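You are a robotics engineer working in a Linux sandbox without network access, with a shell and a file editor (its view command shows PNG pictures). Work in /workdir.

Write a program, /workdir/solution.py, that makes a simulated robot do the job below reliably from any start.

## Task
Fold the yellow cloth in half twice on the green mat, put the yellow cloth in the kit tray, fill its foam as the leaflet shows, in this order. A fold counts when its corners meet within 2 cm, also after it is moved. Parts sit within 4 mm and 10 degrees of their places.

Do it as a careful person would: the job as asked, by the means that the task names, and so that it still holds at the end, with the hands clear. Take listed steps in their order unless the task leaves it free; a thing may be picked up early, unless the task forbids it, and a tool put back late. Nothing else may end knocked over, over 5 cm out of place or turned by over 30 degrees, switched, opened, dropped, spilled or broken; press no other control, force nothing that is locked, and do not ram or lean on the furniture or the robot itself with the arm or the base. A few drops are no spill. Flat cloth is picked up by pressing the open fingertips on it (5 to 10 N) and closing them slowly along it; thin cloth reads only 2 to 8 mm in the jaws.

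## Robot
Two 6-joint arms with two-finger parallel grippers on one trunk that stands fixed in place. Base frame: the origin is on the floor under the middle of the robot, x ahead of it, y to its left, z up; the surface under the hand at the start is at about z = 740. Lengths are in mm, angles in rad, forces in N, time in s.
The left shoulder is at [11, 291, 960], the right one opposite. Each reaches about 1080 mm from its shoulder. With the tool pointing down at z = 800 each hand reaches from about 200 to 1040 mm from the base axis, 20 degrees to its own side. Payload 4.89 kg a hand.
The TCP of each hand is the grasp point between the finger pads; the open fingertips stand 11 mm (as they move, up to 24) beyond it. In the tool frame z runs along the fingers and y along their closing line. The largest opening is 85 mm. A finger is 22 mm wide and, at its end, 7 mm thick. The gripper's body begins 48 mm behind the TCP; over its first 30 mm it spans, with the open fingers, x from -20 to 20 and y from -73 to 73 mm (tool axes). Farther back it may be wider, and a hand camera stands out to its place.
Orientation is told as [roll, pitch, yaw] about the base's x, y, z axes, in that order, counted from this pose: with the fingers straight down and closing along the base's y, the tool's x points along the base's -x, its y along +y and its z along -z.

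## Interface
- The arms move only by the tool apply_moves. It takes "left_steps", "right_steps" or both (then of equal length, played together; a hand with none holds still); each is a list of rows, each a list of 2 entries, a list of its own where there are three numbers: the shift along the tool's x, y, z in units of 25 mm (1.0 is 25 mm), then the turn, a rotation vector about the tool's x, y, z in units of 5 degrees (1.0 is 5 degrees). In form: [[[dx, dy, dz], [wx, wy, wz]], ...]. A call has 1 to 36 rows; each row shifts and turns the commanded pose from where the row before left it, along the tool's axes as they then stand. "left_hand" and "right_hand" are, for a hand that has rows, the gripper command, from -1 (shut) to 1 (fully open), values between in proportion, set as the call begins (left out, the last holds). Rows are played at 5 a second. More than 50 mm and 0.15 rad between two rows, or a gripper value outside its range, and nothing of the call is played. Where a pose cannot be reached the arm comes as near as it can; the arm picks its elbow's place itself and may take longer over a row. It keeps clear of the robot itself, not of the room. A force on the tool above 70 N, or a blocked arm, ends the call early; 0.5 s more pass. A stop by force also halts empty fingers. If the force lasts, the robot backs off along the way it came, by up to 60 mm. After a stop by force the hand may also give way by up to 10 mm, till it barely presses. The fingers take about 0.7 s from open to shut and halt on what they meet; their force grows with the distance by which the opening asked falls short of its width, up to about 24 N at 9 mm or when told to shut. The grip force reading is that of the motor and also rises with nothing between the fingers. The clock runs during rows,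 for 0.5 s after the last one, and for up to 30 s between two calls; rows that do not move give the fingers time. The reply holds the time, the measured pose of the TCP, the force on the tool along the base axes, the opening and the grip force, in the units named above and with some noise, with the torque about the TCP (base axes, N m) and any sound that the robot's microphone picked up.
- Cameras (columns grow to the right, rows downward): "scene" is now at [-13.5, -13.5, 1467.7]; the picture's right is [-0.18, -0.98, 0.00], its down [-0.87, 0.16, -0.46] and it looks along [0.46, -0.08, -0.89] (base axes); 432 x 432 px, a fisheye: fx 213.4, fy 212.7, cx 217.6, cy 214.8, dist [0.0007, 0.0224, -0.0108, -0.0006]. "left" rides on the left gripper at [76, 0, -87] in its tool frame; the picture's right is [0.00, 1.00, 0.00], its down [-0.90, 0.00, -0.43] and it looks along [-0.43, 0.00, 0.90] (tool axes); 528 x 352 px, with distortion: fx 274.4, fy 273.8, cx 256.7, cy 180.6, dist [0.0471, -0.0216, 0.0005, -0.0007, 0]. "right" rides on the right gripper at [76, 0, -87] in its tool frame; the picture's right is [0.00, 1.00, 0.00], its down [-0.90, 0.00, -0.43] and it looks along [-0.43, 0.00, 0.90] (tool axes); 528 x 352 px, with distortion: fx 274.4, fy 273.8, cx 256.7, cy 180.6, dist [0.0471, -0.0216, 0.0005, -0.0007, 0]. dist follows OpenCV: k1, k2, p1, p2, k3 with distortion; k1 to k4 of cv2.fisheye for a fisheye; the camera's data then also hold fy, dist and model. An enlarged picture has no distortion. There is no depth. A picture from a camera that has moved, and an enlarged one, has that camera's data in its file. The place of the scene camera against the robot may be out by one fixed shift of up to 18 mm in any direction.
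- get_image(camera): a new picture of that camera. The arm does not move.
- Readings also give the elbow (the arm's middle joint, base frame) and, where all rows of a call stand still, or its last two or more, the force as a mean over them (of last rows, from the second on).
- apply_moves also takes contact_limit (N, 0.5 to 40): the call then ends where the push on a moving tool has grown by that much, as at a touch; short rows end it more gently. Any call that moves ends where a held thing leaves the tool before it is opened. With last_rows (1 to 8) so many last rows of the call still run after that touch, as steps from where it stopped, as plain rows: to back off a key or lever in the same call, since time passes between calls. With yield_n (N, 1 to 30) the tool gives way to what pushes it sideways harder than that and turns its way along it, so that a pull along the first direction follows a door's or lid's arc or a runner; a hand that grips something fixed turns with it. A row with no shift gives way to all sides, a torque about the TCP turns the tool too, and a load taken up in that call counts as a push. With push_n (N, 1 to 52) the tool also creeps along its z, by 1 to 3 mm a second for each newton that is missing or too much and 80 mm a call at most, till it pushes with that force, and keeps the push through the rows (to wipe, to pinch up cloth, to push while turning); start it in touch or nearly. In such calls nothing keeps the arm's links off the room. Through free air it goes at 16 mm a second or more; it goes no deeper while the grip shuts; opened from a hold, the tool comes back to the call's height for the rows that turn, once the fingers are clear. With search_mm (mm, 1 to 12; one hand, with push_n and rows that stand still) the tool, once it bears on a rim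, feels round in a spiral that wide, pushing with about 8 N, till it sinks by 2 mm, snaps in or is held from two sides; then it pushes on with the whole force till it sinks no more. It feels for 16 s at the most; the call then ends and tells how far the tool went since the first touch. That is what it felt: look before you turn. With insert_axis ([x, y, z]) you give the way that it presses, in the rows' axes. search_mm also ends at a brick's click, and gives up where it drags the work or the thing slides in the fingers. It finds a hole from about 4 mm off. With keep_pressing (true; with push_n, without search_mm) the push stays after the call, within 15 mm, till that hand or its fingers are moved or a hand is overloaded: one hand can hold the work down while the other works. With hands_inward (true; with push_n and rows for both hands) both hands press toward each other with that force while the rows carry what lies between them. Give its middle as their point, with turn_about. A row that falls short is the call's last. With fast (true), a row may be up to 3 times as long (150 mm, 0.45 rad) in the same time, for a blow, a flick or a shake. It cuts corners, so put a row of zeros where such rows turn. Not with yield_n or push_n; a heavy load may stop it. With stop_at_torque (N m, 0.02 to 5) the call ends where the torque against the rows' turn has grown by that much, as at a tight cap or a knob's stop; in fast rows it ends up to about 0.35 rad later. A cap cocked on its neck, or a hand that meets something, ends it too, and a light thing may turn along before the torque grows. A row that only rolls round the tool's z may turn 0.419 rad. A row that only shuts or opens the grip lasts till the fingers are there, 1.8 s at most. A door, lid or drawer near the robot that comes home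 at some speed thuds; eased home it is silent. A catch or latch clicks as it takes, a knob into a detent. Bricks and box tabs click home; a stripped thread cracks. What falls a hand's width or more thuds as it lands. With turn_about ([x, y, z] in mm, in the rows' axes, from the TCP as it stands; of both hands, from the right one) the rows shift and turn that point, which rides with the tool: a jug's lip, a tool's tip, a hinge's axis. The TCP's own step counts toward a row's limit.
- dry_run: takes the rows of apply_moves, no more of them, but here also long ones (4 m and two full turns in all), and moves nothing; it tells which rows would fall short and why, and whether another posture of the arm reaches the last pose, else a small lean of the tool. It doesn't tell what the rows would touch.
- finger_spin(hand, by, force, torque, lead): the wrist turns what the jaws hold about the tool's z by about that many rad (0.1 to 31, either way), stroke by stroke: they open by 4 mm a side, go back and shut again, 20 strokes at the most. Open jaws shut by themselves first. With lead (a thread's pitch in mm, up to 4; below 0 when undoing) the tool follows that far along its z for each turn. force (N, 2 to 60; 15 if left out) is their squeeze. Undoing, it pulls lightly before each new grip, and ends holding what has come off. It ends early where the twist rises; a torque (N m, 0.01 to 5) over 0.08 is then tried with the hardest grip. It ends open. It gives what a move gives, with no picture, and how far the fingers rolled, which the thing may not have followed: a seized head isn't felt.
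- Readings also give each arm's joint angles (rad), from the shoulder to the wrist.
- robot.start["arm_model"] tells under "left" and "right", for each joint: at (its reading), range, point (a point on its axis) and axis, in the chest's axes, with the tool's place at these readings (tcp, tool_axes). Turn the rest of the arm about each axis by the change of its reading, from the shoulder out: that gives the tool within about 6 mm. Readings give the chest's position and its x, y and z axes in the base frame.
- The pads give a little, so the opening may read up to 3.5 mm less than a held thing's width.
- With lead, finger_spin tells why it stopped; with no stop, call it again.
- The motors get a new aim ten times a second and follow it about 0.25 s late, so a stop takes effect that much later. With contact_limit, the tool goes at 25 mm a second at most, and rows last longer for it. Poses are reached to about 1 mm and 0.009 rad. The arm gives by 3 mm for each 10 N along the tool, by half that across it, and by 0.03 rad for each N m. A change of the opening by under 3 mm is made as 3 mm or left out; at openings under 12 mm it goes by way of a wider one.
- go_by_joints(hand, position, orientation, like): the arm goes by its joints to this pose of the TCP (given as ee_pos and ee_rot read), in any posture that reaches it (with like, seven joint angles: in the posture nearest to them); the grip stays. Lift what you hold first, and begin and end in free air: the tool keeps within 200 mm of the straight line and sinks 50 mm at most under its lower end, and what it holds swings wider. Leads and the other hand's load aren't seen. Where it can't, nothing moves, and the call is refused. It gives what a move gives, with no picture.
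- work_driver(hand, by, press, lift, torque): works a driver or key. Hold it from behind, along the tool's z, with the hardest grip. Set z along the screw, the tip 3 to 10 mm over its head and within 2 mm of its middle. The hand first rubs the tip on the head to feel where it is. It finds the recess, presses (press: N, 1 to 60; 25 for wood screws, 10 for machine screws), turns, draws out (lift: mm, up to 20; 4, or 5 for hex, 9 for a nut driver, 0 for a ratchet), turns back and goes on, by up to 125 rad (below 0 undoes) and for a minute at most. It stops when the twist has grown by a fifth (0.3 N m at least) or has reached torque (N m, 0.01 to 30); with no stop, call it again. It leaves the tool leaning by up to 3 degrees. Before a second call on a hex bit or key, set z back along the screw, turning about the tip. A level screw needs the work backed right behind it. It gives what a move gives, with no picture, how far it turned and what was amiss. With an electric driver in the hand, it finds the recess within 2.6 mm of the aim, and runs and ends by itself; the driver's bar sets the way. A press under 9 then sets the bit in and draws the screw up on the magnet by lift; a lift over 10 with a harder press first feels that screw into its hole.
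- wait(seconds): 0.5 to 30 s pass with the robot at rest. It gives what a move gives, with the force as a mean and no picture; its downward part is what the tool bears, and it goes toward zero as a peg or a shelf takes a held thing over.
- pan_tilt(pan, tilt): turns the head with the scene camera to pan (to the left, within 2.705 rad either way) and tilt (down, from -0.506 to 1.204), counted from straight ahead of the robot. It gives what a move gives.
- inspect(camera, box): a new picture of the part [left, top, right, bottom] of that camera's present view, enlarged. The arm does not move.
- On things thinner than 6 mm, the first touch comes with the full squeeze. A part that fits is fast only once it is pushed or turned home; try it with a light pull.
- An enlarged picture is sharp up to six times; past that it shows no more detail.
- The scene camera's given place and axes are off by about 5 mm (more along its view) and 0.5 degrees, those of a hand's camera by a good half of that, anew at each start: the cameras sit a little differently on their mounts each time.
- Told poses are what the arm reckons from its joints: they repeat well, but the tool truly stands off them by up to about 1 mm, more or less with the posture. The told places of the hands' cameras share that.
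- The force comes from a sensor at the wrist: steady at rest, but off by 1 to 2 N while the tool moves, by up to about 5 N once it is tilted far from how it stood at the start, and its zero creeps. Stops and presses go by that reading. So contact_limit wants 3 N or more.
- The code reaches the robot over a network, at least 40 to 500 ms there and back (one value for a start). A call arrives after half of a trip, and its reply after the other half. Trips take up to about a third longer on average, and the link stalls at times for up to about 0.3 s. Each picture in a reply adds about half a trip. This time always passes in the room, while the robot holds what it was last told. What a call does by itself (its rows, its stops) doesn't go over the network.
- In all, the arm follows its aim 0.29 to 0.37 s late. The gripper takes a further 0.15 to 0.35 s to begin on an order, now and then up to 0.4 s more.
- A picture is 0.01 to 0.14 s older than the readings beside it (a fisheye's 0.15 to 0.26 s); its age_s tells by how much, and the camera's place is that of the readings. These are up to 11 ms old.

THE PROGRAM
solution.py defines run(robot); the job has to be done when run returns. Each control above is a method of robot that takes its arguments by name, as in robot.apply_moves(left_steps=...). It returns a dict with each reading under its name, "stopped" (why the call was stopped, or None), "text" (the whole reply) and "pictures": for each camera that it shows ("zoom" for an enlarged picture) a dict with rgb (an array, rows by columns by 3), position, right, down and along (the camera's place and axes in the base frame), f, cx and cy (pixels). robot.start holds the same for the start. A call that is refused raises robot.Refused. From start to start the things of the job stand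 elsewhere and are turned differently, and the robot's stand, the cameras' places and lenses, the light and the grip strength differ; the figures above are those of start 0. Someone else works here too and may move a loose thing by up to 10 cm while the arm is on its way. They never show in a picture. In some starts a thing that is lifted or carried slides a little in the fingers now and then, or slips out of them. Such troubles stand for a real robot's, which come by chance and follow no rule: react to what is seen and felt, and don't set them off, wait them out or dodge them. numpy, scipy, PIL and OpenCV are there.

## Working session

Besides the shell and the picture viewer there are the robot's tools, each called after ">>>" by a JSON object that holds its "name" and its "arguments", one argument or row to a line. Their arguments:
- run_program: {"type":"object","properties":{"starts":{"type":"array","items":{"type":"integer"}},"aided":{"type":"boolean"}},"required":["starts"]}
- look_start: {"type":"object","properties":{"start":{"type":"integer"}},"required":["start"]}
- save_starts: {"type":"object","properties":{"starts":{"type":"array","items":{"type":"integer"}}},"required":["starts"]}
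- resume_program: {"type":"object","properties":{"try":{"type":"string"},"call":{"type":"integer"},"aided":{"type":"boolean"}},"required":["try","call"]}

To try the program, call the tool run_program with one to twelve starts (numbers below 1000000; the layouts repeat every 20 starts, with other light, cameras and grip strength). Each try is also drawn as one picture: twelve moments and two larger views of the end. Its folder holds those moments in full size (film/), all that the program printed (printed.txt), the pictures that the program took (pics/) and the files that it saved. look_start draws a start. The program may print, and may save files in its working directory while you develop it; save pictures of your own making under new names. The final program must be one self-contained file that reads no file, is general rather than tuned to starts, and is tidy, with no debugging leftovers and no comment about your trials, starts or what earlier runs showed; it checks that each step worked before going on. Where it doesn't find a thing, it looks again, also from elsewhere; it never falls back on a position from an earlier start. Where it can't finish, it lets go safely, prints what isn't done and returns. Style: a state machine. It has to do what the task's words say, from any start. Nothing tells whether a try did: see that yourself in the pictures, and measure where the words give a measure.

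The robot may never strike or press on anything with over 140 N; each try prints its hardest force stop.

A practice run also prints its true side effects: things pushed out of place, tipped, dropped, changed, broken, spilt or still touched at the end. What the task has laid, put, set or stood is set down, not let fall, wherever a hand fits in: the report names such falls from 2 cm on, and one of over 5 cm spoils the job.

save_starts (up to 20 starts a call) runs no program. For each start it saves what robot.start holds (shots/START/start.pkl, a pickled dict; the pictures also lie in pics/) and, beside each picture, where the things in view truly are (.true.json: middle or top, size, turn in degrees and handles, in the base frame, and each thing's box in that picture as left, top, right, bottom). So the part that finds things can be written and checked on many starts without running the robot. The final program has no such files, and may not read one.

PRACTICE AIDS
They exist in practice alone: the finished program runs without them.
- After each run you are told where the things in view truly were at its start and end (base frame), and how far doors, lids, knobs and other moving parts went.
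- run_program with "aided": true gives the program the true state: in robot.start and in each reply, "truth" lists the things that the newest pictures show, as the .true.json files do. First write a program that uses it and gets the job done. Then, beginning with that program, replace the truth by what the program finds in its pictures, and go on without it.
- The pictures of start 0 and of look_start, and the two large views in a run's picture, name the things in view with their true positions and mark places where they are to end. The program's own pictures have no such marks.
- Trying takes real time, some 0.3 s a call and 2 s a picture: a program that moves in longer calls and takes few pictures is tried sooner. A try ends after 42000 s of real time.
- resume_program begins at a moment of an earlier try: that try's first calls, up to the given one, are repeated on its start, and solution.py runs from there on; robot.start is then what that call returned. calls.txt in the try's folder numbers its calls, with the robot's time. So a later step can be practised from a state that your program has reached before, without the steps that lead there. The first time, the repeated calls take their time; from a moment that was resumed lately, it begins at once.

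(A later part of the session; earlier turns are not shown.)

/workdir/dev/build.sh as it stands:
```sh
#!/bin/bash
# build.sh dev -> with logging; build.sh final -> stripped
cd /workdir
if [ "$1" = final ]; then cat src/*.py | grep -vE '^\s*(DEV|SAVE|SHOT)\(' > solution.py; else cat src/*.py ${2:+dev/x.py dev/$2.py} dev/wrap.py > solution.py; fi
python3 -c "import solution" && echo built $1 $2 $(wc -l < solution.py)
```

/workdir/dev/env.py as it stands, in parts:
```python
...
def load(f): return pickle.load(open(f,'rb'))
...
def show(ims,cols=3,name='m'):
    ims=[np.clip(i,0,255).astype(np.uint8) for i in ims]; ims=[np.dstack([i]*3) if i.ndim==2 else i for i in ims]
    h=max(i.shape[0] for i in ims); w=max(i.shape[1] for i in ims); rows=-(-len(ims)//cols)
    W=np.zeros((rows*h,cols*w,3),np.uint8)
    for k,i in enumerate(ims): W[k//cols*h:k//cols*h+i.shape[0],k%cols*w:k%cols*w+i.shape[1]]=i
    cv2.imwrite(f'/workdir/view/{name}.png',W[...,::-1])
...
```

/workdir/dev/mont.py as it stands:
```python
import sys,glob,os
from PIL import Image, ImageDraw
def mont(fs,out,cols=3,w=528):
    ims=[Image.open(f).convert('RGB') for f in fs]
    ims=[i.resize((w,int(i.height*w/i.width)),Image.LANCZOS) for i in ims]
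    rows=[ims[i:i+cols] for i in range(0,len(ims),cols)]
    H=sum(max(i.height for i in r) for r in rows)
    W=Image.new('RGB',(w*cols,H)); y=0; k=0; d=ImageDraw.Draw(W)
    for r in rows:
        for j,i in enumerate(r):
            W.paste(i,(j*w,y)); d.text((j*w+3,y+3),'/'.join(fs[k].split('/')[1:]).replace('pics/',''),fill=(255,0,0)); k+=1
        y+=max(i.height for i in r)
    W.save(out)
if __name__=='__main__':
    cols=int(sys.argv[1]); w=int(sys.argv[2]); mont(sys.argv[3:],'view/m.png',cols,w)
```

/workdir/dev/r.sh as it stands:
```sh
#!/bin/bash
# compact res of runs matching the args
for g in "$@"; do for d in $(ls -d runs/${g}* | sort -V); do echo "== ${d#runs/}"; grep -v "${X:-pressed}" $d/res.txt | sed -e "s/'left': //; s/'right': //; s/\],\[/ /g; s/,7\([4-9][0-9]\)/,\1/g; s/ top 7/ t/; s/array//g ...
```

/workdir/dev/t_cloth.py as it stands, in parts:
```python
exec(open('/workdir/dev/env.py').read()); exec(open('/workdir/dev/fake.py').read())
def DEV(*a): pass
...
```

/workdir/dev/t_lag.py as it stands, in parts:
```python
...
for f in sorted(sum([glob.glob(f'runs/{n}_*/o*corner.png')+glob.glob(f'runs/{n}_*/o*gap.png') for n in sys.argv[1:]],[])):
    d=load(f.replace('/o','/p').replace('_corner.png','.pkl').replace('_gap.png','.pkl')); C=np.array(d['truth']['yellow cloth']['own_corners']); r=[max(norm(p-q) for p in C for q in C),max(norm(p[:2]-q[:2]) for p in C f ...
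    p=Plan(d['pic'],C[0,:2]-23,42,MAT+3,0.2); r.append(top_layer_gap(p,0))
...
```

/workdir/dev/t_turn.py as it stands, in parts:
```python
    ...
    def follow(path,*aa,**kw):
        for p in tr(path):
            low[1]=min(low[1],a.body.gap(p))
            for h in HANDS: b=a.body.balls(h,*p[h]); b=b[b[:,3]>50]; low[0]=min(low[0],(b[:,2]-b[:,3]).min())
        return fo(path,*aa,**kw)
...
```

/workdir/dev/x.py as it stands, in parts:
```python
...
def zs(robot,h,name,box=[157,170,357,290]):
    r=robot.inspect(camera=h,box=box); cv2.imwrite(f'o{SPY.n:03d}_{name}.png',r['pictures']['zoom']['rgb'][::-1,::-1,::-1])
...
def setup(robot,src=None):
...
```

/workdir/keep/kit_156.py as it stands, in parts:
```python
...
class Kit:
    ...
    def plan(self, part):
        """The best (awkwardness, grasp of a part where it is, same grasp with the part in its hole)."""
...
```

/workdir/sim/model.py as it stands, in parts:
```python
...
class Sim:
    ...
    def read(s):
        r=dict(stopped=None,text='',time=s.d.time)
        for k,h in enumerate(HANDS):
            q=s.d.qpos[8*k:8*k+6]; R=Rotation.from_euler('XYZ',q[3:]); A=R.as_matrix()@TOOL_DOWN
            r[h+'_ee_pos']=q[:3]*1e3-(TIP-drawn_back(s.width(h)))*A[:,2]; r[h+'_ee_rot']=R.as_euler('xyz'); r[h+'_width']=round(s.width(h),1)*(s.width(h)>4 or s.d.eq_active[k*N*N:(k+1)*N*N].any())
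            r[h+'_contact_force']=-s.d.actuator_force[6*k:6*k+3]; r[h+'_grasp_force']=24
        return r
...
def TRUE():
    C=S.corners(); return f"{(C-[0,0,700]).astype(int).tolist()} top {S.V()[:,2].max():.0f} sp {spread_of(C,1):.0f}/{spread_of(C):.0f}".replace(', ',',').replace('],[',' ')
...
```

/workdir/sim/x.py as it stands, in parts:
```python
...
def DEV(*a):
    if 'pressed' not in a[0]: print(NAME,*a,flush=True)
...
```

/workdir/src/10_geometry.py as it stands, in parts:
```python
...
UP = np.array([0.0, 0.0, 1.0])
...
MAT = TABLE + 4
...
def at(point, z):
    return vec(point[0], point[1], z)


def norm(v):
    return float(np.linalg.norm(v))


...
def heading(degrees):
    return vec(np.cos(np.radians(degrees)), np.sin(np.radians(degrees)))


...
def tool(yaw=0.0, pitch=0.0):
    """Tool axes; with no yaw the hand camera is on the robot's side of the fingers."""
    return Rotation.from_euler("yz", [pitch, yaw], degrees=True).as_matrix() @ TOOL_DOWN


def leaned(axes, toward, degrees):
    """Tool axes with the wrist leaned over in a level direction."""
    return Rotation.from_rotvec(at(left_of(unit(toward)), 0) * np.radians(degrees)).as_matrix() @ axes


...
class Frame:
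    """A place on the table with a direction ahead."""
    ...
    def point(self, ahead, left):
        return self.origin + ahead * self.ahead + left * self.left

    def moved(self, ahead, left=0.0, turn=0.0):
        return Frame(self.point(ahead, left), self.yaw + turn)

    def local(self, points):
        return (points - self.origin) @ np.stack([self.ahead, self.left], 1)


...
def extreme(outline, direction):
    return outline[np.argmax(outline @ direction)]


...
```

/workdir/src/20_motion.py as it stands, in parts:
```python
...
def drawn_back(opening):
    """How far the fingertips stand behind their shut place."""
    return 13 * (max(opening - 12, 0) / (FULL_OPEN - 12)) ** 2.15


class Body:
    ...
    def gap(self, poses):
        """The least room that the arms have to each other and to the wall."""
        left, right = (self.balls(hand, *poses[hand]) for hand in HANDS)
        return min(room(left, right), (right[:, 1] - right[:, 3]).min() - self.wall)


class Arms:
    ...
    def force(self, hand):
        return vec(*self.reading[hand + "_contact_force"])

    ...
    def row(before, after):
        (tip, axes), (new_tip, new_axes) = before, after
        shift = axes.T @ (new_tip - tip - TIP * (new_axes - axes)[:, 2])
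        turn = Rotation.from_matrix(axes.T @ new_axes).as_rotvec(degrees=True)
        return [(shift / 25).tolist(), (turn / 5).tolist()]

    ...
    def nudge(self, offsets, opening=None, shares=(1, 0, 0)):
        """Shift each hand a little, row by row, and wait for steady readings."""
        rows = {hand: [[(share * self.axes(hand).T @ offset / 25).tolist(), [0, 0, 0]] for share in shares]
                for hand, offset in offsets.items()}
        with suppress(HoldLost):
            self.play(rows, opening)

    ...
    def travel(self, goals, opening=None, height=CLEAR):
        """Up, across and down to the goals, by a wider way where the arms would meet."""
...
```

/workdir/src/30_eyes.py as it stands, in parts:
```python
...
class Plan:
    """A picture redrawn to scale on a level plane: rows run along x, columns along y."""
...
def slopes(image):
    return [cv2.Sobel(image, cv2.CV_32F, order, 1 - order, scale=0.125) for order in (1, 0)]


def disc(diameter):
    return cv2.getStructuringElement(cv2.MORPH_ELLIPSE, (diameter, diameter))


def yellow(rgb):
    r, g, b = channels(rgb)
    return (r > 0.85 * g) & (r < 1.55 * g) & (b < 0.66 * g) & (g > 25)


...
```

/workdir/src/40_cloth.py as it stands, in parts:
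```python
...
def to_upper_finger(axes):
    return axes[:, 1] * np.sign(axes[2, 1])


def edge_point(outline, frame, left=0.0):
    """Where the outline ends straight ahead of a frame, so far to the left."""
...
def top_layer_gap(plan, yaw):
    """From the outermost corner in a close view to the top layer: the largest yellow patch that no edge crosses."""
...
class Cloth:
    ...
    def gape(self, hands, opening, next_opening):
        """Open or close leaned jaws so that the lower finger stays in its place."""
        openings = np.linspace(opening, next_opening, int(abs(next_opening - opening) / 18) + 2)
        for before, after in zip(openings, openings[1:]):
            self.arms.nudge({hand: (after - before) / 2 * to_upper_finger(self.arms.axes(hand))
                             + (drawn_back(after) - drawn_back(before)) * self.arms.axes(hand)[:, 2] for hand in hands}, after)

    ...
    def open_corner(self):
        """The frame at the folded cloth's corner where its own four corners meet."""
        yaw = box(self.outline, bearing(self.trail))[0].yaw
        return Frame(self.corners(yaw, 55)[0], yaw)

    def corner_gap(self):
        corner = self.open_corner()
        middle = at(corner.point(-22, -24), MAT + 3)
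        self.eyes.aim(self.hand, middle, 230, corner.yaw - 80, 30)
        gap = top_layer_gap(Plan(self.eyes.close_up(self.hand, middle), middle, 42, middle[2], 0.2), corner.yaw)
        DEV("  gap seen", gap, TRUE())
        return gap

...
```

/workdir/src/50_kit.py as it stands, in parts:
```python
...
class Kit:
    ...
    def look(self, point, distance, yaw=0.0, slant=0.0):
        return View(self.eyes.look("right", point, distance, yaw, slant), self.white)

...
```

```bash
cd /workdir && cat dev/env.py | cut -c1-220; grep -n "corr" dev/t_find.py | head -5; cat > dev/t_claw.py <<'E'
exec(open('/workdir/dev/env.py').read()); import glob,sys
ims=[]
for r in sys.argv[1:]:
    fs=sorted(glob.glob(f'runs/{r}/o*look.png')); row=[]
    for f in fs:
        d=load(f.replace('/o','/p').replace('_look.png','.pkl')); C=np.array(d['truth']['yellow cloth']['own_corners'])
        if norm(C[0]-C[1])<240 or len(row)>=3: continue
        p=Plan(d['pic'],C[1,:2]+20,55,MAT+2,0.4); o=np.clip(p.rgb,0,255).astype(np.uint8).copy()
        cv2.circle(o,tuple(int(v) for v in ((C[1,:2]-p.origin)/p.step)[::-1]),3,(255,0,0),1); row.append(o[::-1,::-1])
    ims+=row+[row[0]*0]*(3-len(row))
show(ims,6)
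E
python3 dev/t_claw.py 153_start12 153_start16 153_start9 158_start45 158_start50 158_start53 158_start54 158_start57
```

```text
import glob,pickle,sys,os
for f in sorted(glob.glob('/workdir/src/*.py')): exec(compile(open(f).read(),f,'exec'))
np.set_printoptions(precision=2,suppress=True,linewidth=200)
def DEV(*a): print(*a)
def SAVE(*a,**k): pass
def TRUE(): return ''
def load(f): return pickle.load(open(f,'rb'))
def corr(pic,m): return Eyes.corrected(Eyes,pic,m)
def show(ims,cols=3,name='m'):
    ims=[np.clip(i,0,255).astype(np.uint8) for i in ims]; ims=[np.dstack([i]*3) if i.ndim==2 else i for i in ims]
    h=max(i.shape[0] for i in ims); w=max(i.shape[1] for i in ims); rows=-(-len(ims)//cols)
    W=np.zeros((rows*h,cols*w,3),np.uint8)
    for k,i in enumerate(ims): W[k//cols*h:k//cols*h+i.shape[0],k%cols*w:k%cols*w+i.shape[1]]=i
    cv2.imwrite(f'/workdir/view/{name}.png',W[...,::-1])
def TRUTH(p): return ''
def SHOT(*a): pass
15:    def L(k): p=pickle.load(open(f'{d}/p{k:03d}.pkl','rb')); p['pic']=corr(p['pic'],m); return p
```

View /workdir/view/m.png

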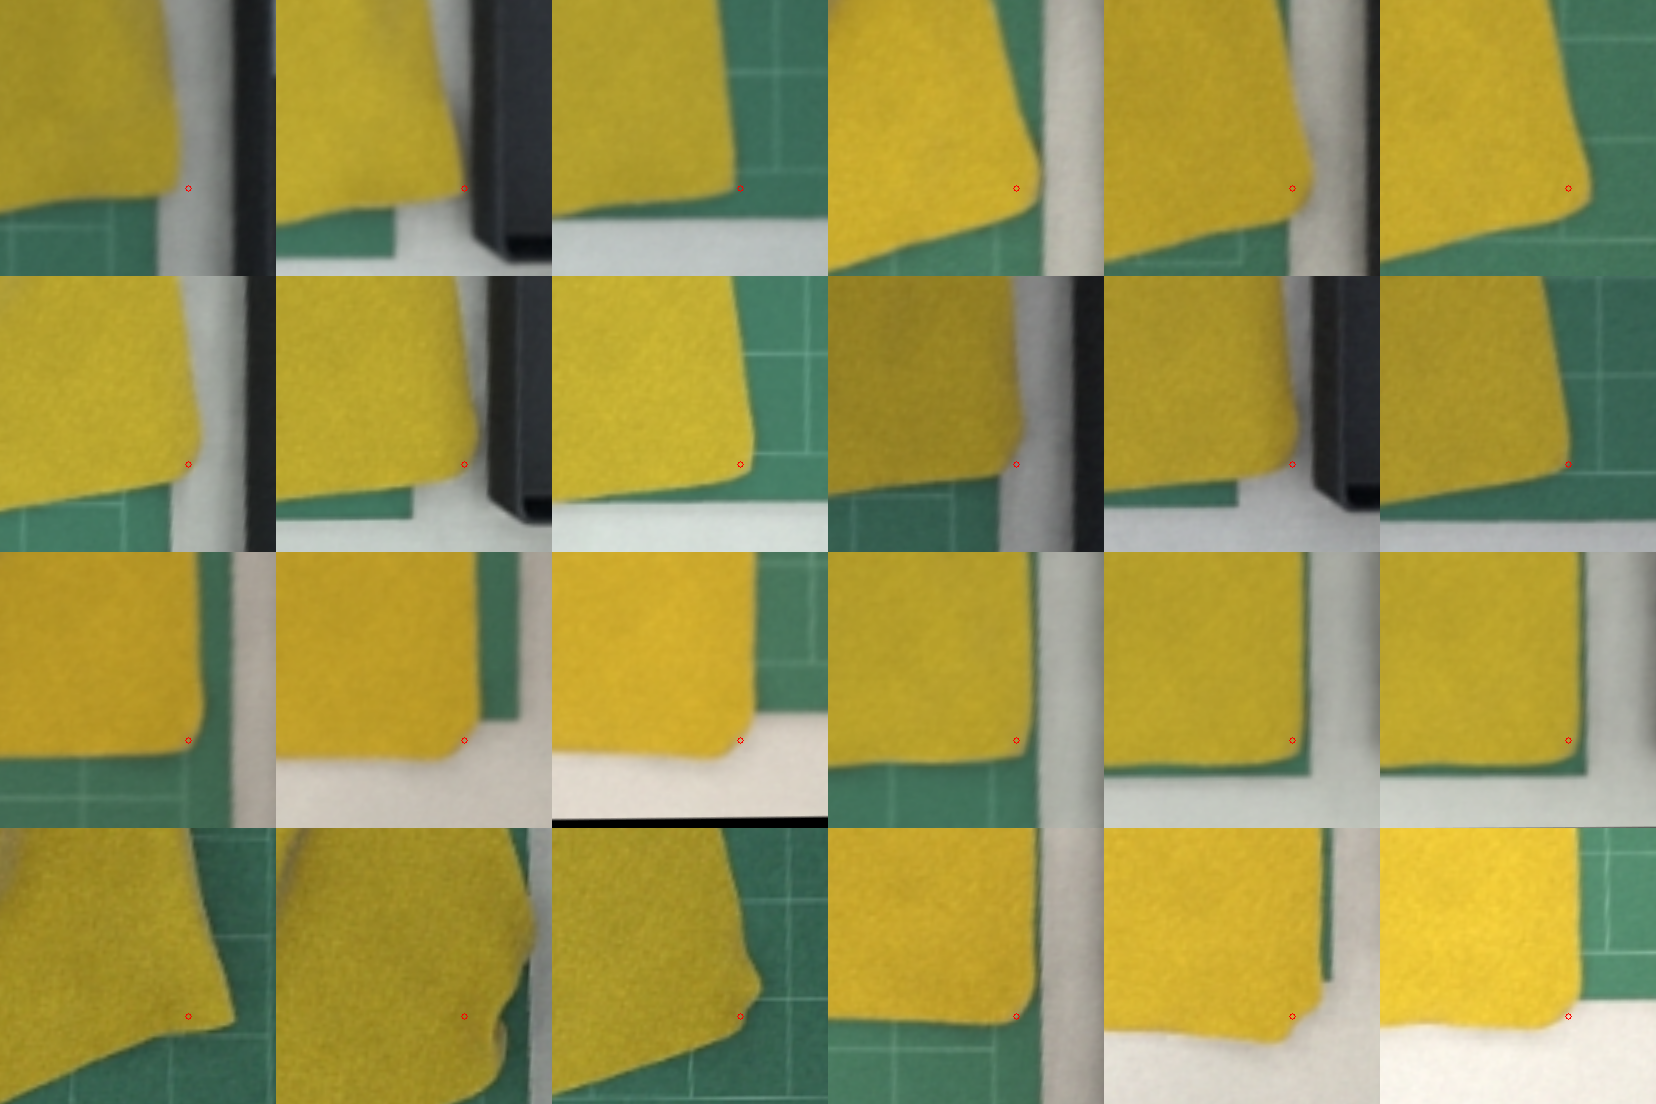

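```bash
cd /workdir
cat > dev/t_gap3.py <<'E'
exec(open('/workdir/dev/env.py').read())
D=[]
for f in sorted(sum((glob.glob(f'runs/{r}_*/o*gap.png') for r in sys.argv[1:]),[])):
    d=load(f.replace('/o','/p').replace('_gap.png','.pkl')); C=np.array(d['truth']['yellow cloth']['own_corners'])
    c=extreme(C[:,:2],heading(55)); p=Plan(d['pic'],c-23,42,MAT+3,0.2)
    D.append((f[5:-8].replace('start',''),p,C))
pickle.dump([(n,p.rgb.astype(np.float16),p.seen,p.origin,C) for n,p,C in D],open('data/gaps.pkl','wb')); print(len(D))
E
python3 dev/t_gap3.py 152 153 158
cat > dev/t_gap4.py <<'E'
exec(open('/workdir/dev/env.py').read())
def plans():
    for n,rgb,seen,origin,C in load('data/gaps.pkl'):
        p=Plan.__new__(Plan); p.rgb,p.seen,p.origin,p.step=rgb.astype(np.float32),seen,origin,0.2
        yield n,p,C,max(norm(a-b) for a in C for b in C),max(norm((a-b)[:2]) for a in C for b in C)
M=[]
def SAVE(plan,name,marks=()): M[:]=marks
def draw(n,p,C,txt):
    o=np.clip(p.rgb*1.2,0,255).astype(np.uint8).copy()
    for ms,col in((C,(255,0,0)),(M,(0,0,255))):
        for q in ms: cv2.circle(o,tuple(int(round(v)) for v in ((np.array(q[:2])-p.origin)/p.step)[::-1]),4,col,2)
    o=o[::-1,::-1][20:300,40:320].copy(); cv2.putText(o,n+' '+txt,(2,12),0,0.42,(255,255,255)); return o
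if __name__=='__main__':
    R=[];ims=[];last=None
    for n,p,C,g3,g2 in plans():
        g=top_layer_gap(p,0); R.append((g,g3,g2))
        key=(n.split('/')[0],C[0,1]>0)
        if (g<g3-3.5 or g>g3+4.5) and max(g,g3)>14.5 and key!=last: ims.append(draw(n,p,C,f'{g:.0f} / {g3:.0f} {g2:.0f}')); last=key
    R=np.array(R); e=R[:,0]-R[:,1]; print(len(R),np.percentile(e,[2,10,25,50,75,90,98]),len(ims))
    show(ims[:24],6)
E
python3 dev/t_gap4.py
```

```text
143
143 [-12.68  -9.87  -3.84  -0.95   0.44   1.73   5.2 ] 19
```

View /workdir/view/m.png

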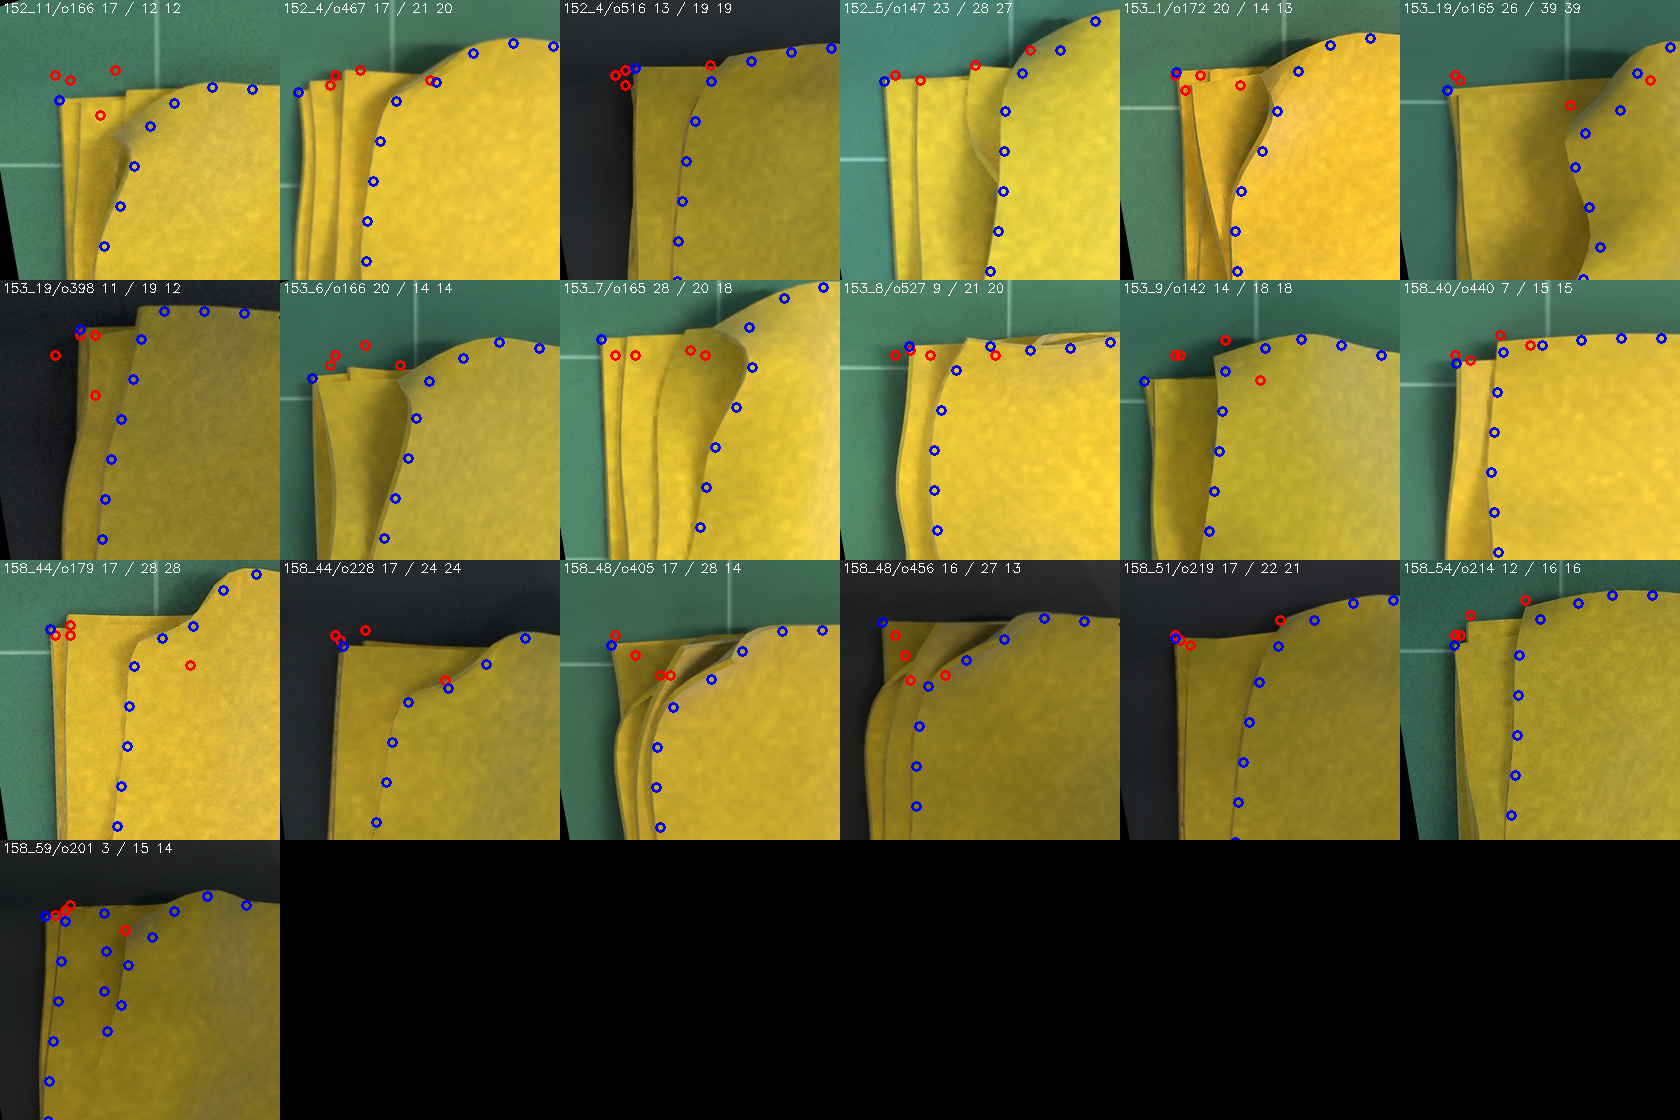

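```bash
cd /workdir && cat > dev/t_gap5.py <<'E'
__name__='x'; exec(open('/workdir/dev/t_gap4.py').read())
def top(plan,yaw,depth):
    cloth = yellow(plan.rgb) & plan.seen
    outlines = plan.outlines(cloth, 400)
    corner = Frame(extreme(outlines[0], heading(yaw + 60)), yaw)
    grey = np.log(plan.rgb[..., :2].sum(2) + 20)
    any_edge = np.hypot(*slopes(cv2.GaussianBlur(grey, (0, 0), 2)))
    side_edge = np.abs(slopes(cv2.GaussianBlur(grey, (0, 0), 1.5, sigmaY=6))[0])
    smooth = cloth & (any_edge < 3.5 * np.median(any_edge[cloth])) & (side_edge < 5 * np.median(side_edge[cloth]))
    smooth[:max(0,int((corner.origin[0]-depth-plan.origin[0])/0.2))]=0
    tops = plan.outlines(cv2.morphologyEx(np.uint8(smooth), cv2.MORPH_OPEN, disc(31)), 200)
    return corner.local(tops[0])
P=[];last=None
for n,p,C,g3,g2 in plans():
    if last is not None and np.abs(C-last).max()<1.5: dup=1
    else: dup=0
    last=C; t=C[np.argmax(C[:,2]+np.array([0,2,0,0]))]; gt=max(norm(t-b) for b in C)
    P.append((n,g3,gt,{d:top(p,0,d) for d in (99,35)},dup))
for d in (99,35):
  for w in (1.2,1.6,2,2.5,3):
    for mode in (0,1):
      G=[]
      for n,g3,gt,T,dup in P:
        L=T[d]; k=np.hypot(np.minimum(L[:,0],0)*w+np.maximum(L[:,0],0),L[:,1]); G.append(k.min() if mode==0 else norm(L[k.argmin()]))
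      G=np.array(G); t=np.array([p[2] for p in P]); m=(t>12)|(G>14); e=(G-t)[m]
      print(d,w,mode,np.percentile(e,[2,10,25,50,75,90,98]).round(1),np.abs(e-np.median(e)).mean().round(2))
print()
out=[]
for n,g3,gt,T,dup in P:
    L=T[35]; k=np.hypot(np.minimum(L[:,0],0)*2+np.maximum(L[:,0],0),L[:,1]).min()
    if max(k,g3)>17 and not dup: out.append(f'{n} {k:.0f}/{g3:.0f}')
print('; '.join(out))
E
python3 dev/t_gap5.py
```

```text
99 1.2 0 [-11.1  -7.8  -2.2   0.7   2.6   4.5   6.7] 3.55
99 1.2 1 [-12.4  -8.   -2.4   0.4   2.2   3.8   6.5] 3.57
99 1.6 0 [-10.8  -6.5  -1.7   1.2   3.4   5.3   7. ] 3.55
99 1.6 1 [-12.1  -7.8  -2.2   0.5   2.5   4.1   6.6] 3.59
99 2 0 [-10.7  -4.8  -1.2   1.8   4.1   6.2   8.1] 3.63
99 2 1 [-10.9  -7.4  -1.9   0.8   2.8   4.9   6.8] 3.57
99 2.5 0 [-10.6  -2.9  -1.    2.4   5.3   6.9   9. ] 3.84
99 2.5 1 [-10.8  -7.   -1.8   1.    2.9   5.5   8.3] 3.61
99 3 0 [-10.5  -2.4  -0.8   2.5   6.4   7.5   9.4] 4.06
99 3 1 [-10.7  -3.   -1.2   1.3   4.5   6.4   9.1] 3.54
35 1.2 0 [-11.   -7.1  -2.2   0.7   2.6   4.5   6.7] 3.42
35 1.2 1 [-12.1  -7.3  -2.4   0.4   2.2   3.8   6.5] 3.45
35 1.6 0 [-10.1  -6.4  -1.7   1.2   3.4   5.3   7. ] 3.4
35 1.6 1 [-11.9  -7.2  -2.2   0.5   2.5   4.1   6.6] 3.47
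35 2 0 [-9.8 -4.6 -1.1  1.8  4.1  6.2  8.1] 3.46
35 2 1 [-10.7  -7.   -1.9   0.8   2.8   4.9   6.8] 3.45
35 2.5 0 [-9.4 -2.7 -1.   2.7  5.4  6.9  9. ] 3.7
35 2.5 1 [-10.3  -6.4  -1.6   1.    2.9   5.5   8.3] 3.44
35 3 0 [-9.1 -2.2 -0.8  2.7  6.4  7.5  9.4] 3.92
35 3 1 [-10.   -2.9  -1.2   1.4   4.5   6.4   9.1] 3.4

152_10/o147 35/28; 152_10/o159 22/19; 152_10/o209 21/14; 152_11/o166 19/12; 152_15/o144 18/13; 152_15/o183 18/14; 152_4/o467 20/21; 152_4/o478 18/19; 152_4/o516 16/19; 152_5/o147 25/28; 153_1/o172 23/14; 153_1/o184 19/12; 153_18/o167 20/16; 153_18/o178 17/16; 153_18/o215 22/18; 153_18/o226 21/17; 153_19/o165 32/39; 153_19/o177 3/36; 153_19/o398 12/19; 153_3/o170 19/16; 153_3/o231 19/16; 153_6/o166 22/14; 153_6/o216 20/14; 153_7/o165 29/20; 153_8/o527 12/21; 153_8/o564 20/16; 153_8/o715 19/15; 153_9/o142 16/18; 153_9/o153 12/20; 153_9/o191 17/17; 158_41/o168 21/17; 158_41/o219 18/16; 158_44/o179 20/28; 158_44/o190 16/24; 158_44/o228 25/24; 158_48/o405 24/28; 158_48/o456 22/27; 158_48/o467 22/28; 158_50/o150 17/14; 158_51/o170 20/16; 158_51/o181 19/17; 158_51/o219 19/22; 158_54/o253 18/17; 158_54/o264 18/19; 158_59/o153 23/14; 158_59/o164 21/13
```

```bash
cd /workdir
cat > dev/i3.py <<'E'

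def draw(self,length,low,back=14,ang=22,base=48):
    side, opening = self.open_corner().moved(-back, 0, 90), base + length
    lean=np.degrees((low-1.8)/(opening-length/2))
    axes = leaned(tool(side.yaw - 90-ang), heading(side.yaw - ang), lean)
    stop = at(edge_point(self.outline, side) + 5 * side.ahead, MAT + 1.8)
    tip = stop + opening / 2 * to_upper_finger(axes) + drawn_back(opening) * axes[:, 2]
    self.arms.travel({self.hand: (tip + 35 * UP, axes)}, opening, MAT + 60)
    self.arms.follow([{self.hand: (tip, axes)}], speed=25, contact_limit=4)
    DEV("  set", low, self.arms.force(self.hand), TRUE()); zs(SPY,self.hand,'set',[97,130,417,330])
    self.gape([self.hand], opening, opening - length)
    DEV("  drawn", low, self.arms.force(self.hand), TRUE()); zs(SPY,self.hand,'drawn',[97,130,417,330])
    self.arms.nudge({self.hand: 35 * UP}); DEV("  off", TRUE())
def mounts(e,s,run):
    for l in open(f'/workdir/runs/{run}_start{s}/res.txt'):
        if 'calibrate' in l: e.mount[l.split()[2]]=np.array(eval(l[l.index('['):l.index(']')+1]))
def run(robot):
    a,e,c,bay,s=setup(robot); mounts(e,s,158)
    for low in (4.5,3):
        c.look(300,4)
        draw(c,18,low)
E
dev/build.sh dev i3
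```

```text
built dev i3 1721
```

>>> {"name": "resume_program", "arguments": {
  "try": "158_start51",
  "call": 215,
  "aided": true
}}

```text
start 51: the program ran to its end; ended at 457 s after 22 calls; force stops 0; side effects: none; picture: runs/163_start51/film.png
truly, at the start (base frame, mm): yellow cloth middle [712.0, 268.0, 760.0], its own corners [[697.0, 321.0, 745.0], [642.0, 253.0, 745.0], [825.0, 234.0, 745.0], [802.0, 373.0, 745.0]], 31% lying open; green mat top [725.0, 180.0, 744.0], turned 90.0 degrees; kit tray top [630.0, -190.0, 744.0], turned -90.0 degrees; blue spray bottle middle [753.0, -392.0, 789.0], turned 173.0 degrees; red primer bottle middle [735.0, -325.0, 774.0], turned 180.0 degrees; green wax tube middle [492.0, -222.0, 780.0], turned -61.0 degrees; pocket squeegee middle [559.0, -345.0, 789.0], turned -90.0 degrees; felt block middle [501.0, -461.0, 770.0], turned -5.0 degrees; kit tray middle [680.0, -190.0, 755.0], turned -90.0 degrees
truly, at the end (base frame, mm): yellow cloth middle [636.0, -172.0, 748.0], its own corners [[694.0, -99.0, 745.0], [701.0, -108.0, 752.0], [696.0, -97.0, 748.0], [696.0, -97.0, 746.0]], 27% lying open; green mat top [725.0, 180.0, 744.0], turned 90.0 degrees; kit tray top [630.0, -187.0, 744.0], turned -90.0 degrees; blue spray bottle middle [753.0, -392.0, 789.0], turned 173.0 degrees; red primer bottle middle [735.0, -325.0, 774.0], turned 180.0 degrees; green wax tube middle [492.0, -222.0, 780.0], turned -61.0 degrees; pocket squeegee middle [559.0, -345.0, 789.0], turned -90.0 degrees; felt block middle [501.0, -461.0, 770.0], turned -5.0 degrees; kit tray middle [680.0, -187.0, 755.0], turned -90.0 degrees; cleaning kit leaflet middle [947.0, -314.0, 873.0], turned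 -89.0 degrees; wax tin middle [480.0, 735.0, 748.0], turned -100.0 degrees; brush middle [580.0, 745.0, 749.0], turned -96.0 degrees
```

```bash
cd /workdir && X=zzz dev/r.sh 163; python3 dev/mont.py 2 600 runs/163*/o*_{set,drawn}.png; grep -A1 "gape" runs/163*/log.txt | grep " [lr] \[" | cut -c1-120
```

```text
== 163_start51
5 look 22782 157. 154. 0.6160598993301392 692,-121,45 696,-141,51 691,-123,48 693,-120,47 t64 sp 22
7 set 4.5 -0.4 -0.2 0.2 692,-121,45 696,-141,51 691,-123,48 693,-120,47 t64 sp 22
10 drawn 4.5 0.3 -1.7 0.7 692,-120,45 694,-132,60 691,-121,49 692,-121,47 t70 sp 19
12 off 692,-114,45 695,-128,53 692,-114,48 692,-112,46 t64 sp 18
15 look 22809 157. 154. 3.3 692,-114,45 695,-128,53 692,-114,48 692,-112,46 t64 sp 18
17 set 3 -0.1 -0.7 2.2 692,-113,45 695,-128,53 692,-113,48 692,-111,46 t64 sp 19
20 drawn 3 -0.8 -1.8 3.2 694,-118,45 697,-115,63 693,-114,48 693,-116,45 t74 sp 18
22 off 694,-99,45 701,-108,52 696,-97,48 696,-97,46 t63 sp 13
     r [666.5, -141.3, 766.9] [ -3.    0.  -21.1] F[-0.1, -1.1, 0.5] w57.2 g0.0
     r [668.3, -136.4, 767.9] [ -3.   0. -21.] F[0.3, -1.7, 0.7] w47.5 g0.2
     r [668.5, -134.1, 765.9] [ -1.5   0.1 -19. ] F[-0.8, -2.2, 2.8] w56.8 g0.6
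     r [669.7, -130.1, 767.9] [ -1.2   0.2 -18.9] F[-0.8, -1.8, 3.2] w47.5 g0.6
```

View /workdir/view/m.png

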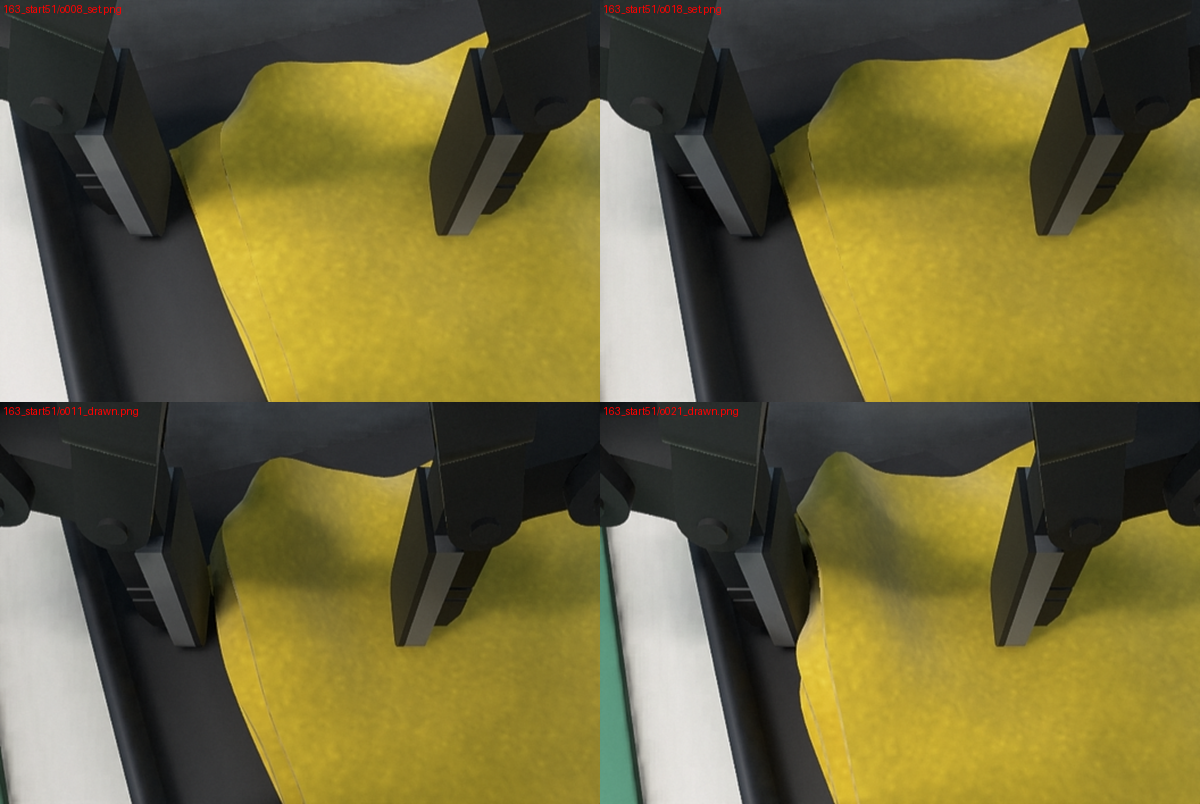

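```bash
cd /workdir
cat >> dev/i3.py <<'E'
def stroke(self,length,low,start=(-30,-55),ang=70,opening=0):
    c=self.open_corner(); s=c.moved(*start,ang); ax=tool(s.yaw-90)
    self.arms.travel({self.hand:(at(s.origin,MAT+30),ax)},opening,MAT+60)
    self.arms.follow([{self.hand:(at(s.origin,MAT+low),ax)}],speed=25,contact_limit=4)
    for k in range(1,4):
        self.arms.follow([{self.hand:(at(s.point(length*k/3,0),MAT+low),ax)}],speed=25,contact_limit=4)
        DEV("  drawn", round(self.arms.tip(self.hand)[2]-MAT,1), self.arms.force(self.hand), TRUE())
    self.arms.nudge({self.hand: 35 * UP}); DEV("  off", TRUE())
def run(robot):
    a,e,c,bay,s=setup(robot); mounts(e,s,158)
    for low in (4.5,4.5,3.5):
        c.look(300,4)
        stroke(c,15,low)
    c.look(300,4); c.corner_gap()
E
dev/build.sh dev i3
```

```text
built dev i3 1735
```

>>> {"name": "resume_program", "arguments": {
  "try": "158_start51",
  "call": 215,
  "aided": true
}}

```text
start 51: the program ran to its end; ended at 481 s after 36 calls; force stops 0; side effects: none; picture: runs/164_start51/film.png
truly, at the start (base frame, mm): yellow cloth middle [712.0, 268.0, 760.0], its own corners [[697.0, 321.0, 745.0], [642.0, 253.0, 745.0], [825.0, 234.0, 745.0], [802.0, 373.0, 745.0]], 31% lying open; green mat top [725.0, 180.0, 744.0], turned 90.0 degrees; kit tray top [630.0, -190.0, 744.0], turned -90.0 degrees; blue spray bottle middle [753.0, -392.0, 789.0], turned 173.0 degrees; red primer bottle middle [735.0, -325.0, 774.0], turned 180.0 degrees; green wax tube middle [492.0, -222.0, 780.0], turned -61.0 degrees; pocket squeegee middle [559.0, -345.0, 789.0], turned -90.0 degrees; felt block middle [501.0, -461.0, 770.0], turned -5.0 degrees; kit tray middle [680.0, -190.0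, 755.0], turned -90.0 degrees
truly, at the end (base frame, mm): yellow cloth middle [641.0, -166.0, 749.0], its own corners [[693.0, -95.0, 745.0], [696.0, -101.0, 763.0], [692.0, -94.0, 751.0], [693.0, -94.0, 747.0]], 26% lying open; green mat top [725.0, 180.0, 744.0], turned 90.0 degrees; kit tray top [630.0, -190.0, 744.0], turned -90.0 degrees; blue spray bottle middle [753.0, -392.0, 789.0], turned 173.0 degrees; red primer bottle middle [735.0, -325.0, 774.0], turned 180.0 degrees; green wax tube middle [492.0, -222.0, 780.0], turned -61.0 degrees; pocket squeegee middle [559.0, -345.0, 789.0], turned -90.0 degrees; felt block middle [501.0, -461.0, 770.0], turned -5.0 degrees; kit tray middle [680.0, -190.0, 755.0], turned -90.0 degrees; cleaning kit leaflet middle [947.0, -314.0, 873.0], turned -89.0 degrees; wax tin middle [480.0, 735.0, 748.0], turned -100.0 degrees; brush middle [580.0, 745.0, 749.0], turned -96.0 degrees
```

>>> {"name": "resume_program", "arguments": {
  "try": "158_start44",
  "call": 224,
  "aided": true
}}

```text
start 44: the program ran to its end; ended at 456 s after 36 calls; force stops 0; side effects: none; picture: runs/165_start44/film.png
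truly, at the start (base frame, mm): yellow cloth middle [736.0, 213.0, 761.0], its own corners [[699.0, 258.0, 745.0], [664.0, 195.0, 745.0], [850.0, 216.0, 745.0], [798.0, 338.0, 745.0]], 30% lying open; green mat top [675.0, 180.0, 744.0], turned 90.0 degrees; kit tray top [580.0, -190.0, 744.0], turned -90.0 degrees; blue spray bottle middle [733.0, -427.0, 789.0], turned -82.0 degrees; red primer bottle middle [759.0, -358.0, 774.0], turned 19.0 degrees; green wax tube middle [562.0, -344.0, 780.0], turned -133.0 degrees; pocket squeegee middle [509.0, -345.0, 789.0], turned -90.0 degrees; felt block middle [659.0, -347.0, 770.0], turned -109.0 degrees; kit tray middle [630.0, -190.0, 755.0], turned -90.0 degrees; cleaning kit leaflet middle [911.0, -305.0, 873.0], turned -86.0 degrees
truly, at the end (base frame, mm): yellow cloth middle [588.0, -171.0, 748.0], its own corners [[646.0, -95.0, 745.0], [638.0, -110.0, 756.0], [643.0, -94.0, 747.0], [643.0, -94.0, 745.0]], 26% lying open; green mat top [675.0, 180.0, 744.0], turned 90.0 degrees; kit tray top [580.0, -190.0, 744.0], turned -90.0 degrees; blue spray bottle middle [733.0, -427.0, 789.0], turned -82.0 degrees; red primer bottle middle [759.0, -358.0, 774.0], turned 19.0 degrees; green wax tube middle [562.0, -344.0, 780.0], turned -133.0 degrees; pocket squeegee middle [509.0, -345.0, 789.0], turned -90.0 degrees; felt block middle [659.0, -347.0, 770.0], turned -109.0 degrees; kit tray middle [630.0, -190.0, 755.0], turned -90.0 degrees; cleaning kit leaflet middle [911.0, -305.0, 873.0], turned -86.0 degrees; brush middle [530.0, 745.0, 749.0], turned -96.0 degrees; wax tin middle [430.0, 735.0, 748.0], turned -100.0 degrees
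```

>>> {"name": "resume_program", "arguments": {
  "try": "158_start54",
  "call": 249,
  "aided": true
}}

```text
start 54: the program ran to its end; ended at 528 s after 36 calls; force stops 0; side effects: none; picture: runs/166_start54/film.png
truly, at the start (base frame, mm): yellow cloth middle [714.0, 109.0, 760.0], its own corners [[697.0, 148.0, 745.0], [634.0, 105.0, 745.0], [799.0, 46.0, 745.0], [840.0, 180.0, 751.0]], 30% lying open; green mat top [675.0, 80.0, 744.0], turned 90.0 degrees; kit tray top [580.0, -290.0, 744.0], turned -90.0 degrees; blue spray bottle middle [605.0, -432.0, 789.0], turned -65.0 degrees; red primer bottle middle [592.0, -530.0, 774.0], turned -5.0 degrees; green wax tube middle [385.0, -352.0, 780.0], turned -111.0 degrees; pocket squeegee middle [509.0, -445.0, 789.0], turned -90.0 degrees; felt block middle [701.0, -470.0, 770.0], turned -167.0 degrees; kit tray middle [630.0, -290.0, 755.0], turned -90.0 degrees; cleaning kit leaflet middle [908.0, -405.0, 873.0], turned -90.0 degrees
truly, at the end (base frame, mm): yellow cloth middle [592.0, -265.0, 748.0], its own corners [[647.0, -195.0, 746.0], [651.0, -197.0, 761.0], [646.0, -194.0, 747.0], [645.0, -194.0, 745.0]], 26% lying open; green mat top [675.0, 80.0, 744.0], turned 90.0 degrees; kit tray top [580.0, -290.0, 744.0], turned -90.0 degrees; blue spray bottle middle [605.0, -432.0, 789.0], turned -65.0 degrees; red primer bottle middle [592.0, -530.0, 774.0], turned -5.0 degrees; green wax tube middle [385.0, -352.0, 780.0], turned -111.0 degrees; pocket squeegee middle [509.0, -445.0, 789.0], turned -90.0 degrees; felt block middle [701.0, -470.0, 770.0], turned -167.0 degrees; kit tray middle [630.0, -290.0, 755.0], turned -90.0 degrees; cleaning kit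 leaflet middle [908.0, -405.0, 873.0], turned -90.0 degrees; brush middle [530.0, 645.0, 749.0], turned -96.0 degrees; wax tin middle [430.0, 635.0, 748.0], turned -100.0 degrees; red pack middle [335.0, 645.0, 748.0], turned -87.0 degrees
```

```bash
cd /workdir && X=look dev/r.sh 164 165 166
```

```text
== 164_start51
8 drawn 4.9 -0.7 -1.2 1.1 691,-116,45 695,-136,51 690,-118,48 692,-115,47 t64 sp 22
9 drawn 4.5 -0.6 -1. 0.8 692,-111,45 697,-131,51 691,-113,48 693,-110,47 t64 sp 22
10 drawn 4.4 -0.8 -0.9 1.2 692,-107,45 698,-126,51 692,-108,48 693,-106,47 t64 sp 21
11 off 692,-107,45 698,-126,51 692,-108,48 693,-106,47 t63 sp 21
17 drawn 4.7 -0.1 -1.4 1.1 692,-102,45 698,-121,51 692,-104,48 693,-101,47 t63 sp 21
18 drawn 4.4 -0.6 -1.6 0.7 691,-96,45 697,-115,51 691,-98,48 692,-95,47 t64 sp 21
19 drawn 4.9 -0.3 -1.5 0.4 691,-94,45 697,-111,52 690,-94,48 691,-94,47 t63 sp 19
20 off 691,-94,45 697,-111,51 690,-94,48 691,-94,47 t63 sp 19
26 drawn 3.7 -0.6 -1.5 2.9 691,-94,45 696,-107,57 691,-94,50 691,-94,47 t68 sp 18
27 drawn 3.6 -0.4 -2.1 3.3 691,-94,45 695,-104,60 691,-94,50 692,-94,46 t70 sp 18
28 drawn 3.7 -0.3 -2.2 3.1 693,-95,45 696,-101,62 692,-94,51 693,-94,47 t72 sp 18
29 off 693,-95,45 696,-101,63 692,-94,51 693,-94,47 t72 sp 19
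36 gap seen 3.5 693,-95,45 696,-101,63 692,-94,51 693,-94,47 t72 sp 19
== 165_start44
8 drawn 4.2 0.2 -0.9 1.4 646,-131,45 636,-147,50 645,-126,47 644,-126,45 t62 sp 23
9 drawn 4.6 0.3 -0.3 -0.1 646,-125,45 637,-142,50 645,-120,47 644,-121,45 t62 sp 24
10 drawn 4.9 0. -1.1 -0.1 646,-120,45 637,-137,50 644,-115,47 643,-115,45 t62 sp 23
11 off 646,-120,45 637,-137,50 644,-115,47 643,-115,45 t62 sp 23
17 drawn 4.6 0.1 -1.1 0.4 646,-116,45 637,-133,50 644,-111,47 642,-111,45 t62 sp 23
18 drawn 5.0 -0.5 -1. -0.8 644,-109,45 637,-127,50 642,-105,47 641,-105,45 t62 sp 23
19 drawn 4.0 0.1 -0.9 1.8 644,-104,45 638,-122,50 642,-99,47 641,-99,45 t62 sp 24
20 off 644,-104,45 637,-122,50 642,-99,47 641,-100,45 t62 sp 24
26 drawn 3.7 0.7 -0.8 2.2 645,-100,45 638,-118,50 642,-95,47 641,-96,45 t62 sp 24
27 drawn 3.7 -0.5 -2. 2.5 645,-95,45 639,-114,53 643,-94,47 642,-94,45 t64 sp 22
28 drawn 3.6 0.4 -2. 2. 646,-95,45 638,-110,56 643,-94,47 643,-94,45 t68 sp 20
29 off 646,-95,45 638,-110,56 643,-94,47 643,-94,45 t68 sp 20
36 gap seen 10.2 646,-95,45 638,-110,56 643,-94,47 643,-94,45 t68 sp 20
== 166_start54
8 drawn 4.1 -0.8 -1.6 1.9 647,-225,45 651,-235,48 645,-217,47 644,-218,45 t59 sp 19
9 drawn 4.7 -0.1 -1.1 0.4 646,-218,45 651,-227,49 645,-210,47 643,-212,45 t59 sp 18
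10 drawn 4.6 -0.1 -1.2 0.4 647,-214,45 651,-223,49 645,-206,47 644,-207,45 t59 sp 18
11 off 647,-214,45 651,-223,49 645,-206,47 644,-208,45 t59 sp 18
17 drawn 4.5 -0.2 -1.2 1. 646,-208,45 650,-217,49 644,-200,47 643,-202,45 t59 sp 18
18 drawn 4.5 -0.6 -1.1 0.6 647,-204,45 652,-213,49 644,-196,47 643,-198,45 t59 sp 19
19 drawn 4.6 -0.4 -1.5 0.8 647,-199,45 652,-208,54 644,-194,46 644,-194,45 t61 sp 18
20 off 647,-199,45 652,-208,54 644,-194,46 644,-194,45 t62 sp 18
26 drawn 4.0 0.1 -1.7 2.4 646,-195,45 651,-205,57 644,-194,46 644,-194,45 t63 sp 18
27 drawn 3.6 -0.4 -2.1 4. 647,-195,45 652,-201,58 646,-193,46 645,-194,45 t65 sp 16
28 drawn 3.9 0. -2.2 2.9 647,-195,45 651,-196,61 646,-194,47 645,-194,45 t67 sp 17
29 off 647,-195,46 651,-197,61 646,-194,47 645,-194,45 t68 sp 17
36 gap seen 2.1 647,-195,46 651,-197,61 646,-194,47 645,-194,45 t68 sp 17
```

```bash
cd /workdir
cat >> dev/i3.py <<'E'
def run(robot):
    a,e,c,bay,s=setup(robot); mounts(e,s,158)
    c.look(300,4); h=c.hand
    k=c.open_corner(); room=95-bay.local(k.origin)[1]; st=Frame(k.point(-28,-55),bay.yaw); ax=tool(st.yaw); low=4.5
    a.travel({h:(at(st.origin,MAT+30),ax)},0,MAT+60)
    for run in (0,room+14,room-6,room+14,room-6,room+20,room-6,room+20,room-6):
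        a.follow([{h:(at(st.point(0,run),MAT+low),ax)}],speed=25,contact_limit=6)
        DEV("  drawn", round(run-room), a.force(h), TRUE())
    a.nudge({h: 35 * UP}); DEV("  off", TRUE())
E
dev/build.sh dev i3
```

```text
built dev i3 1744
```

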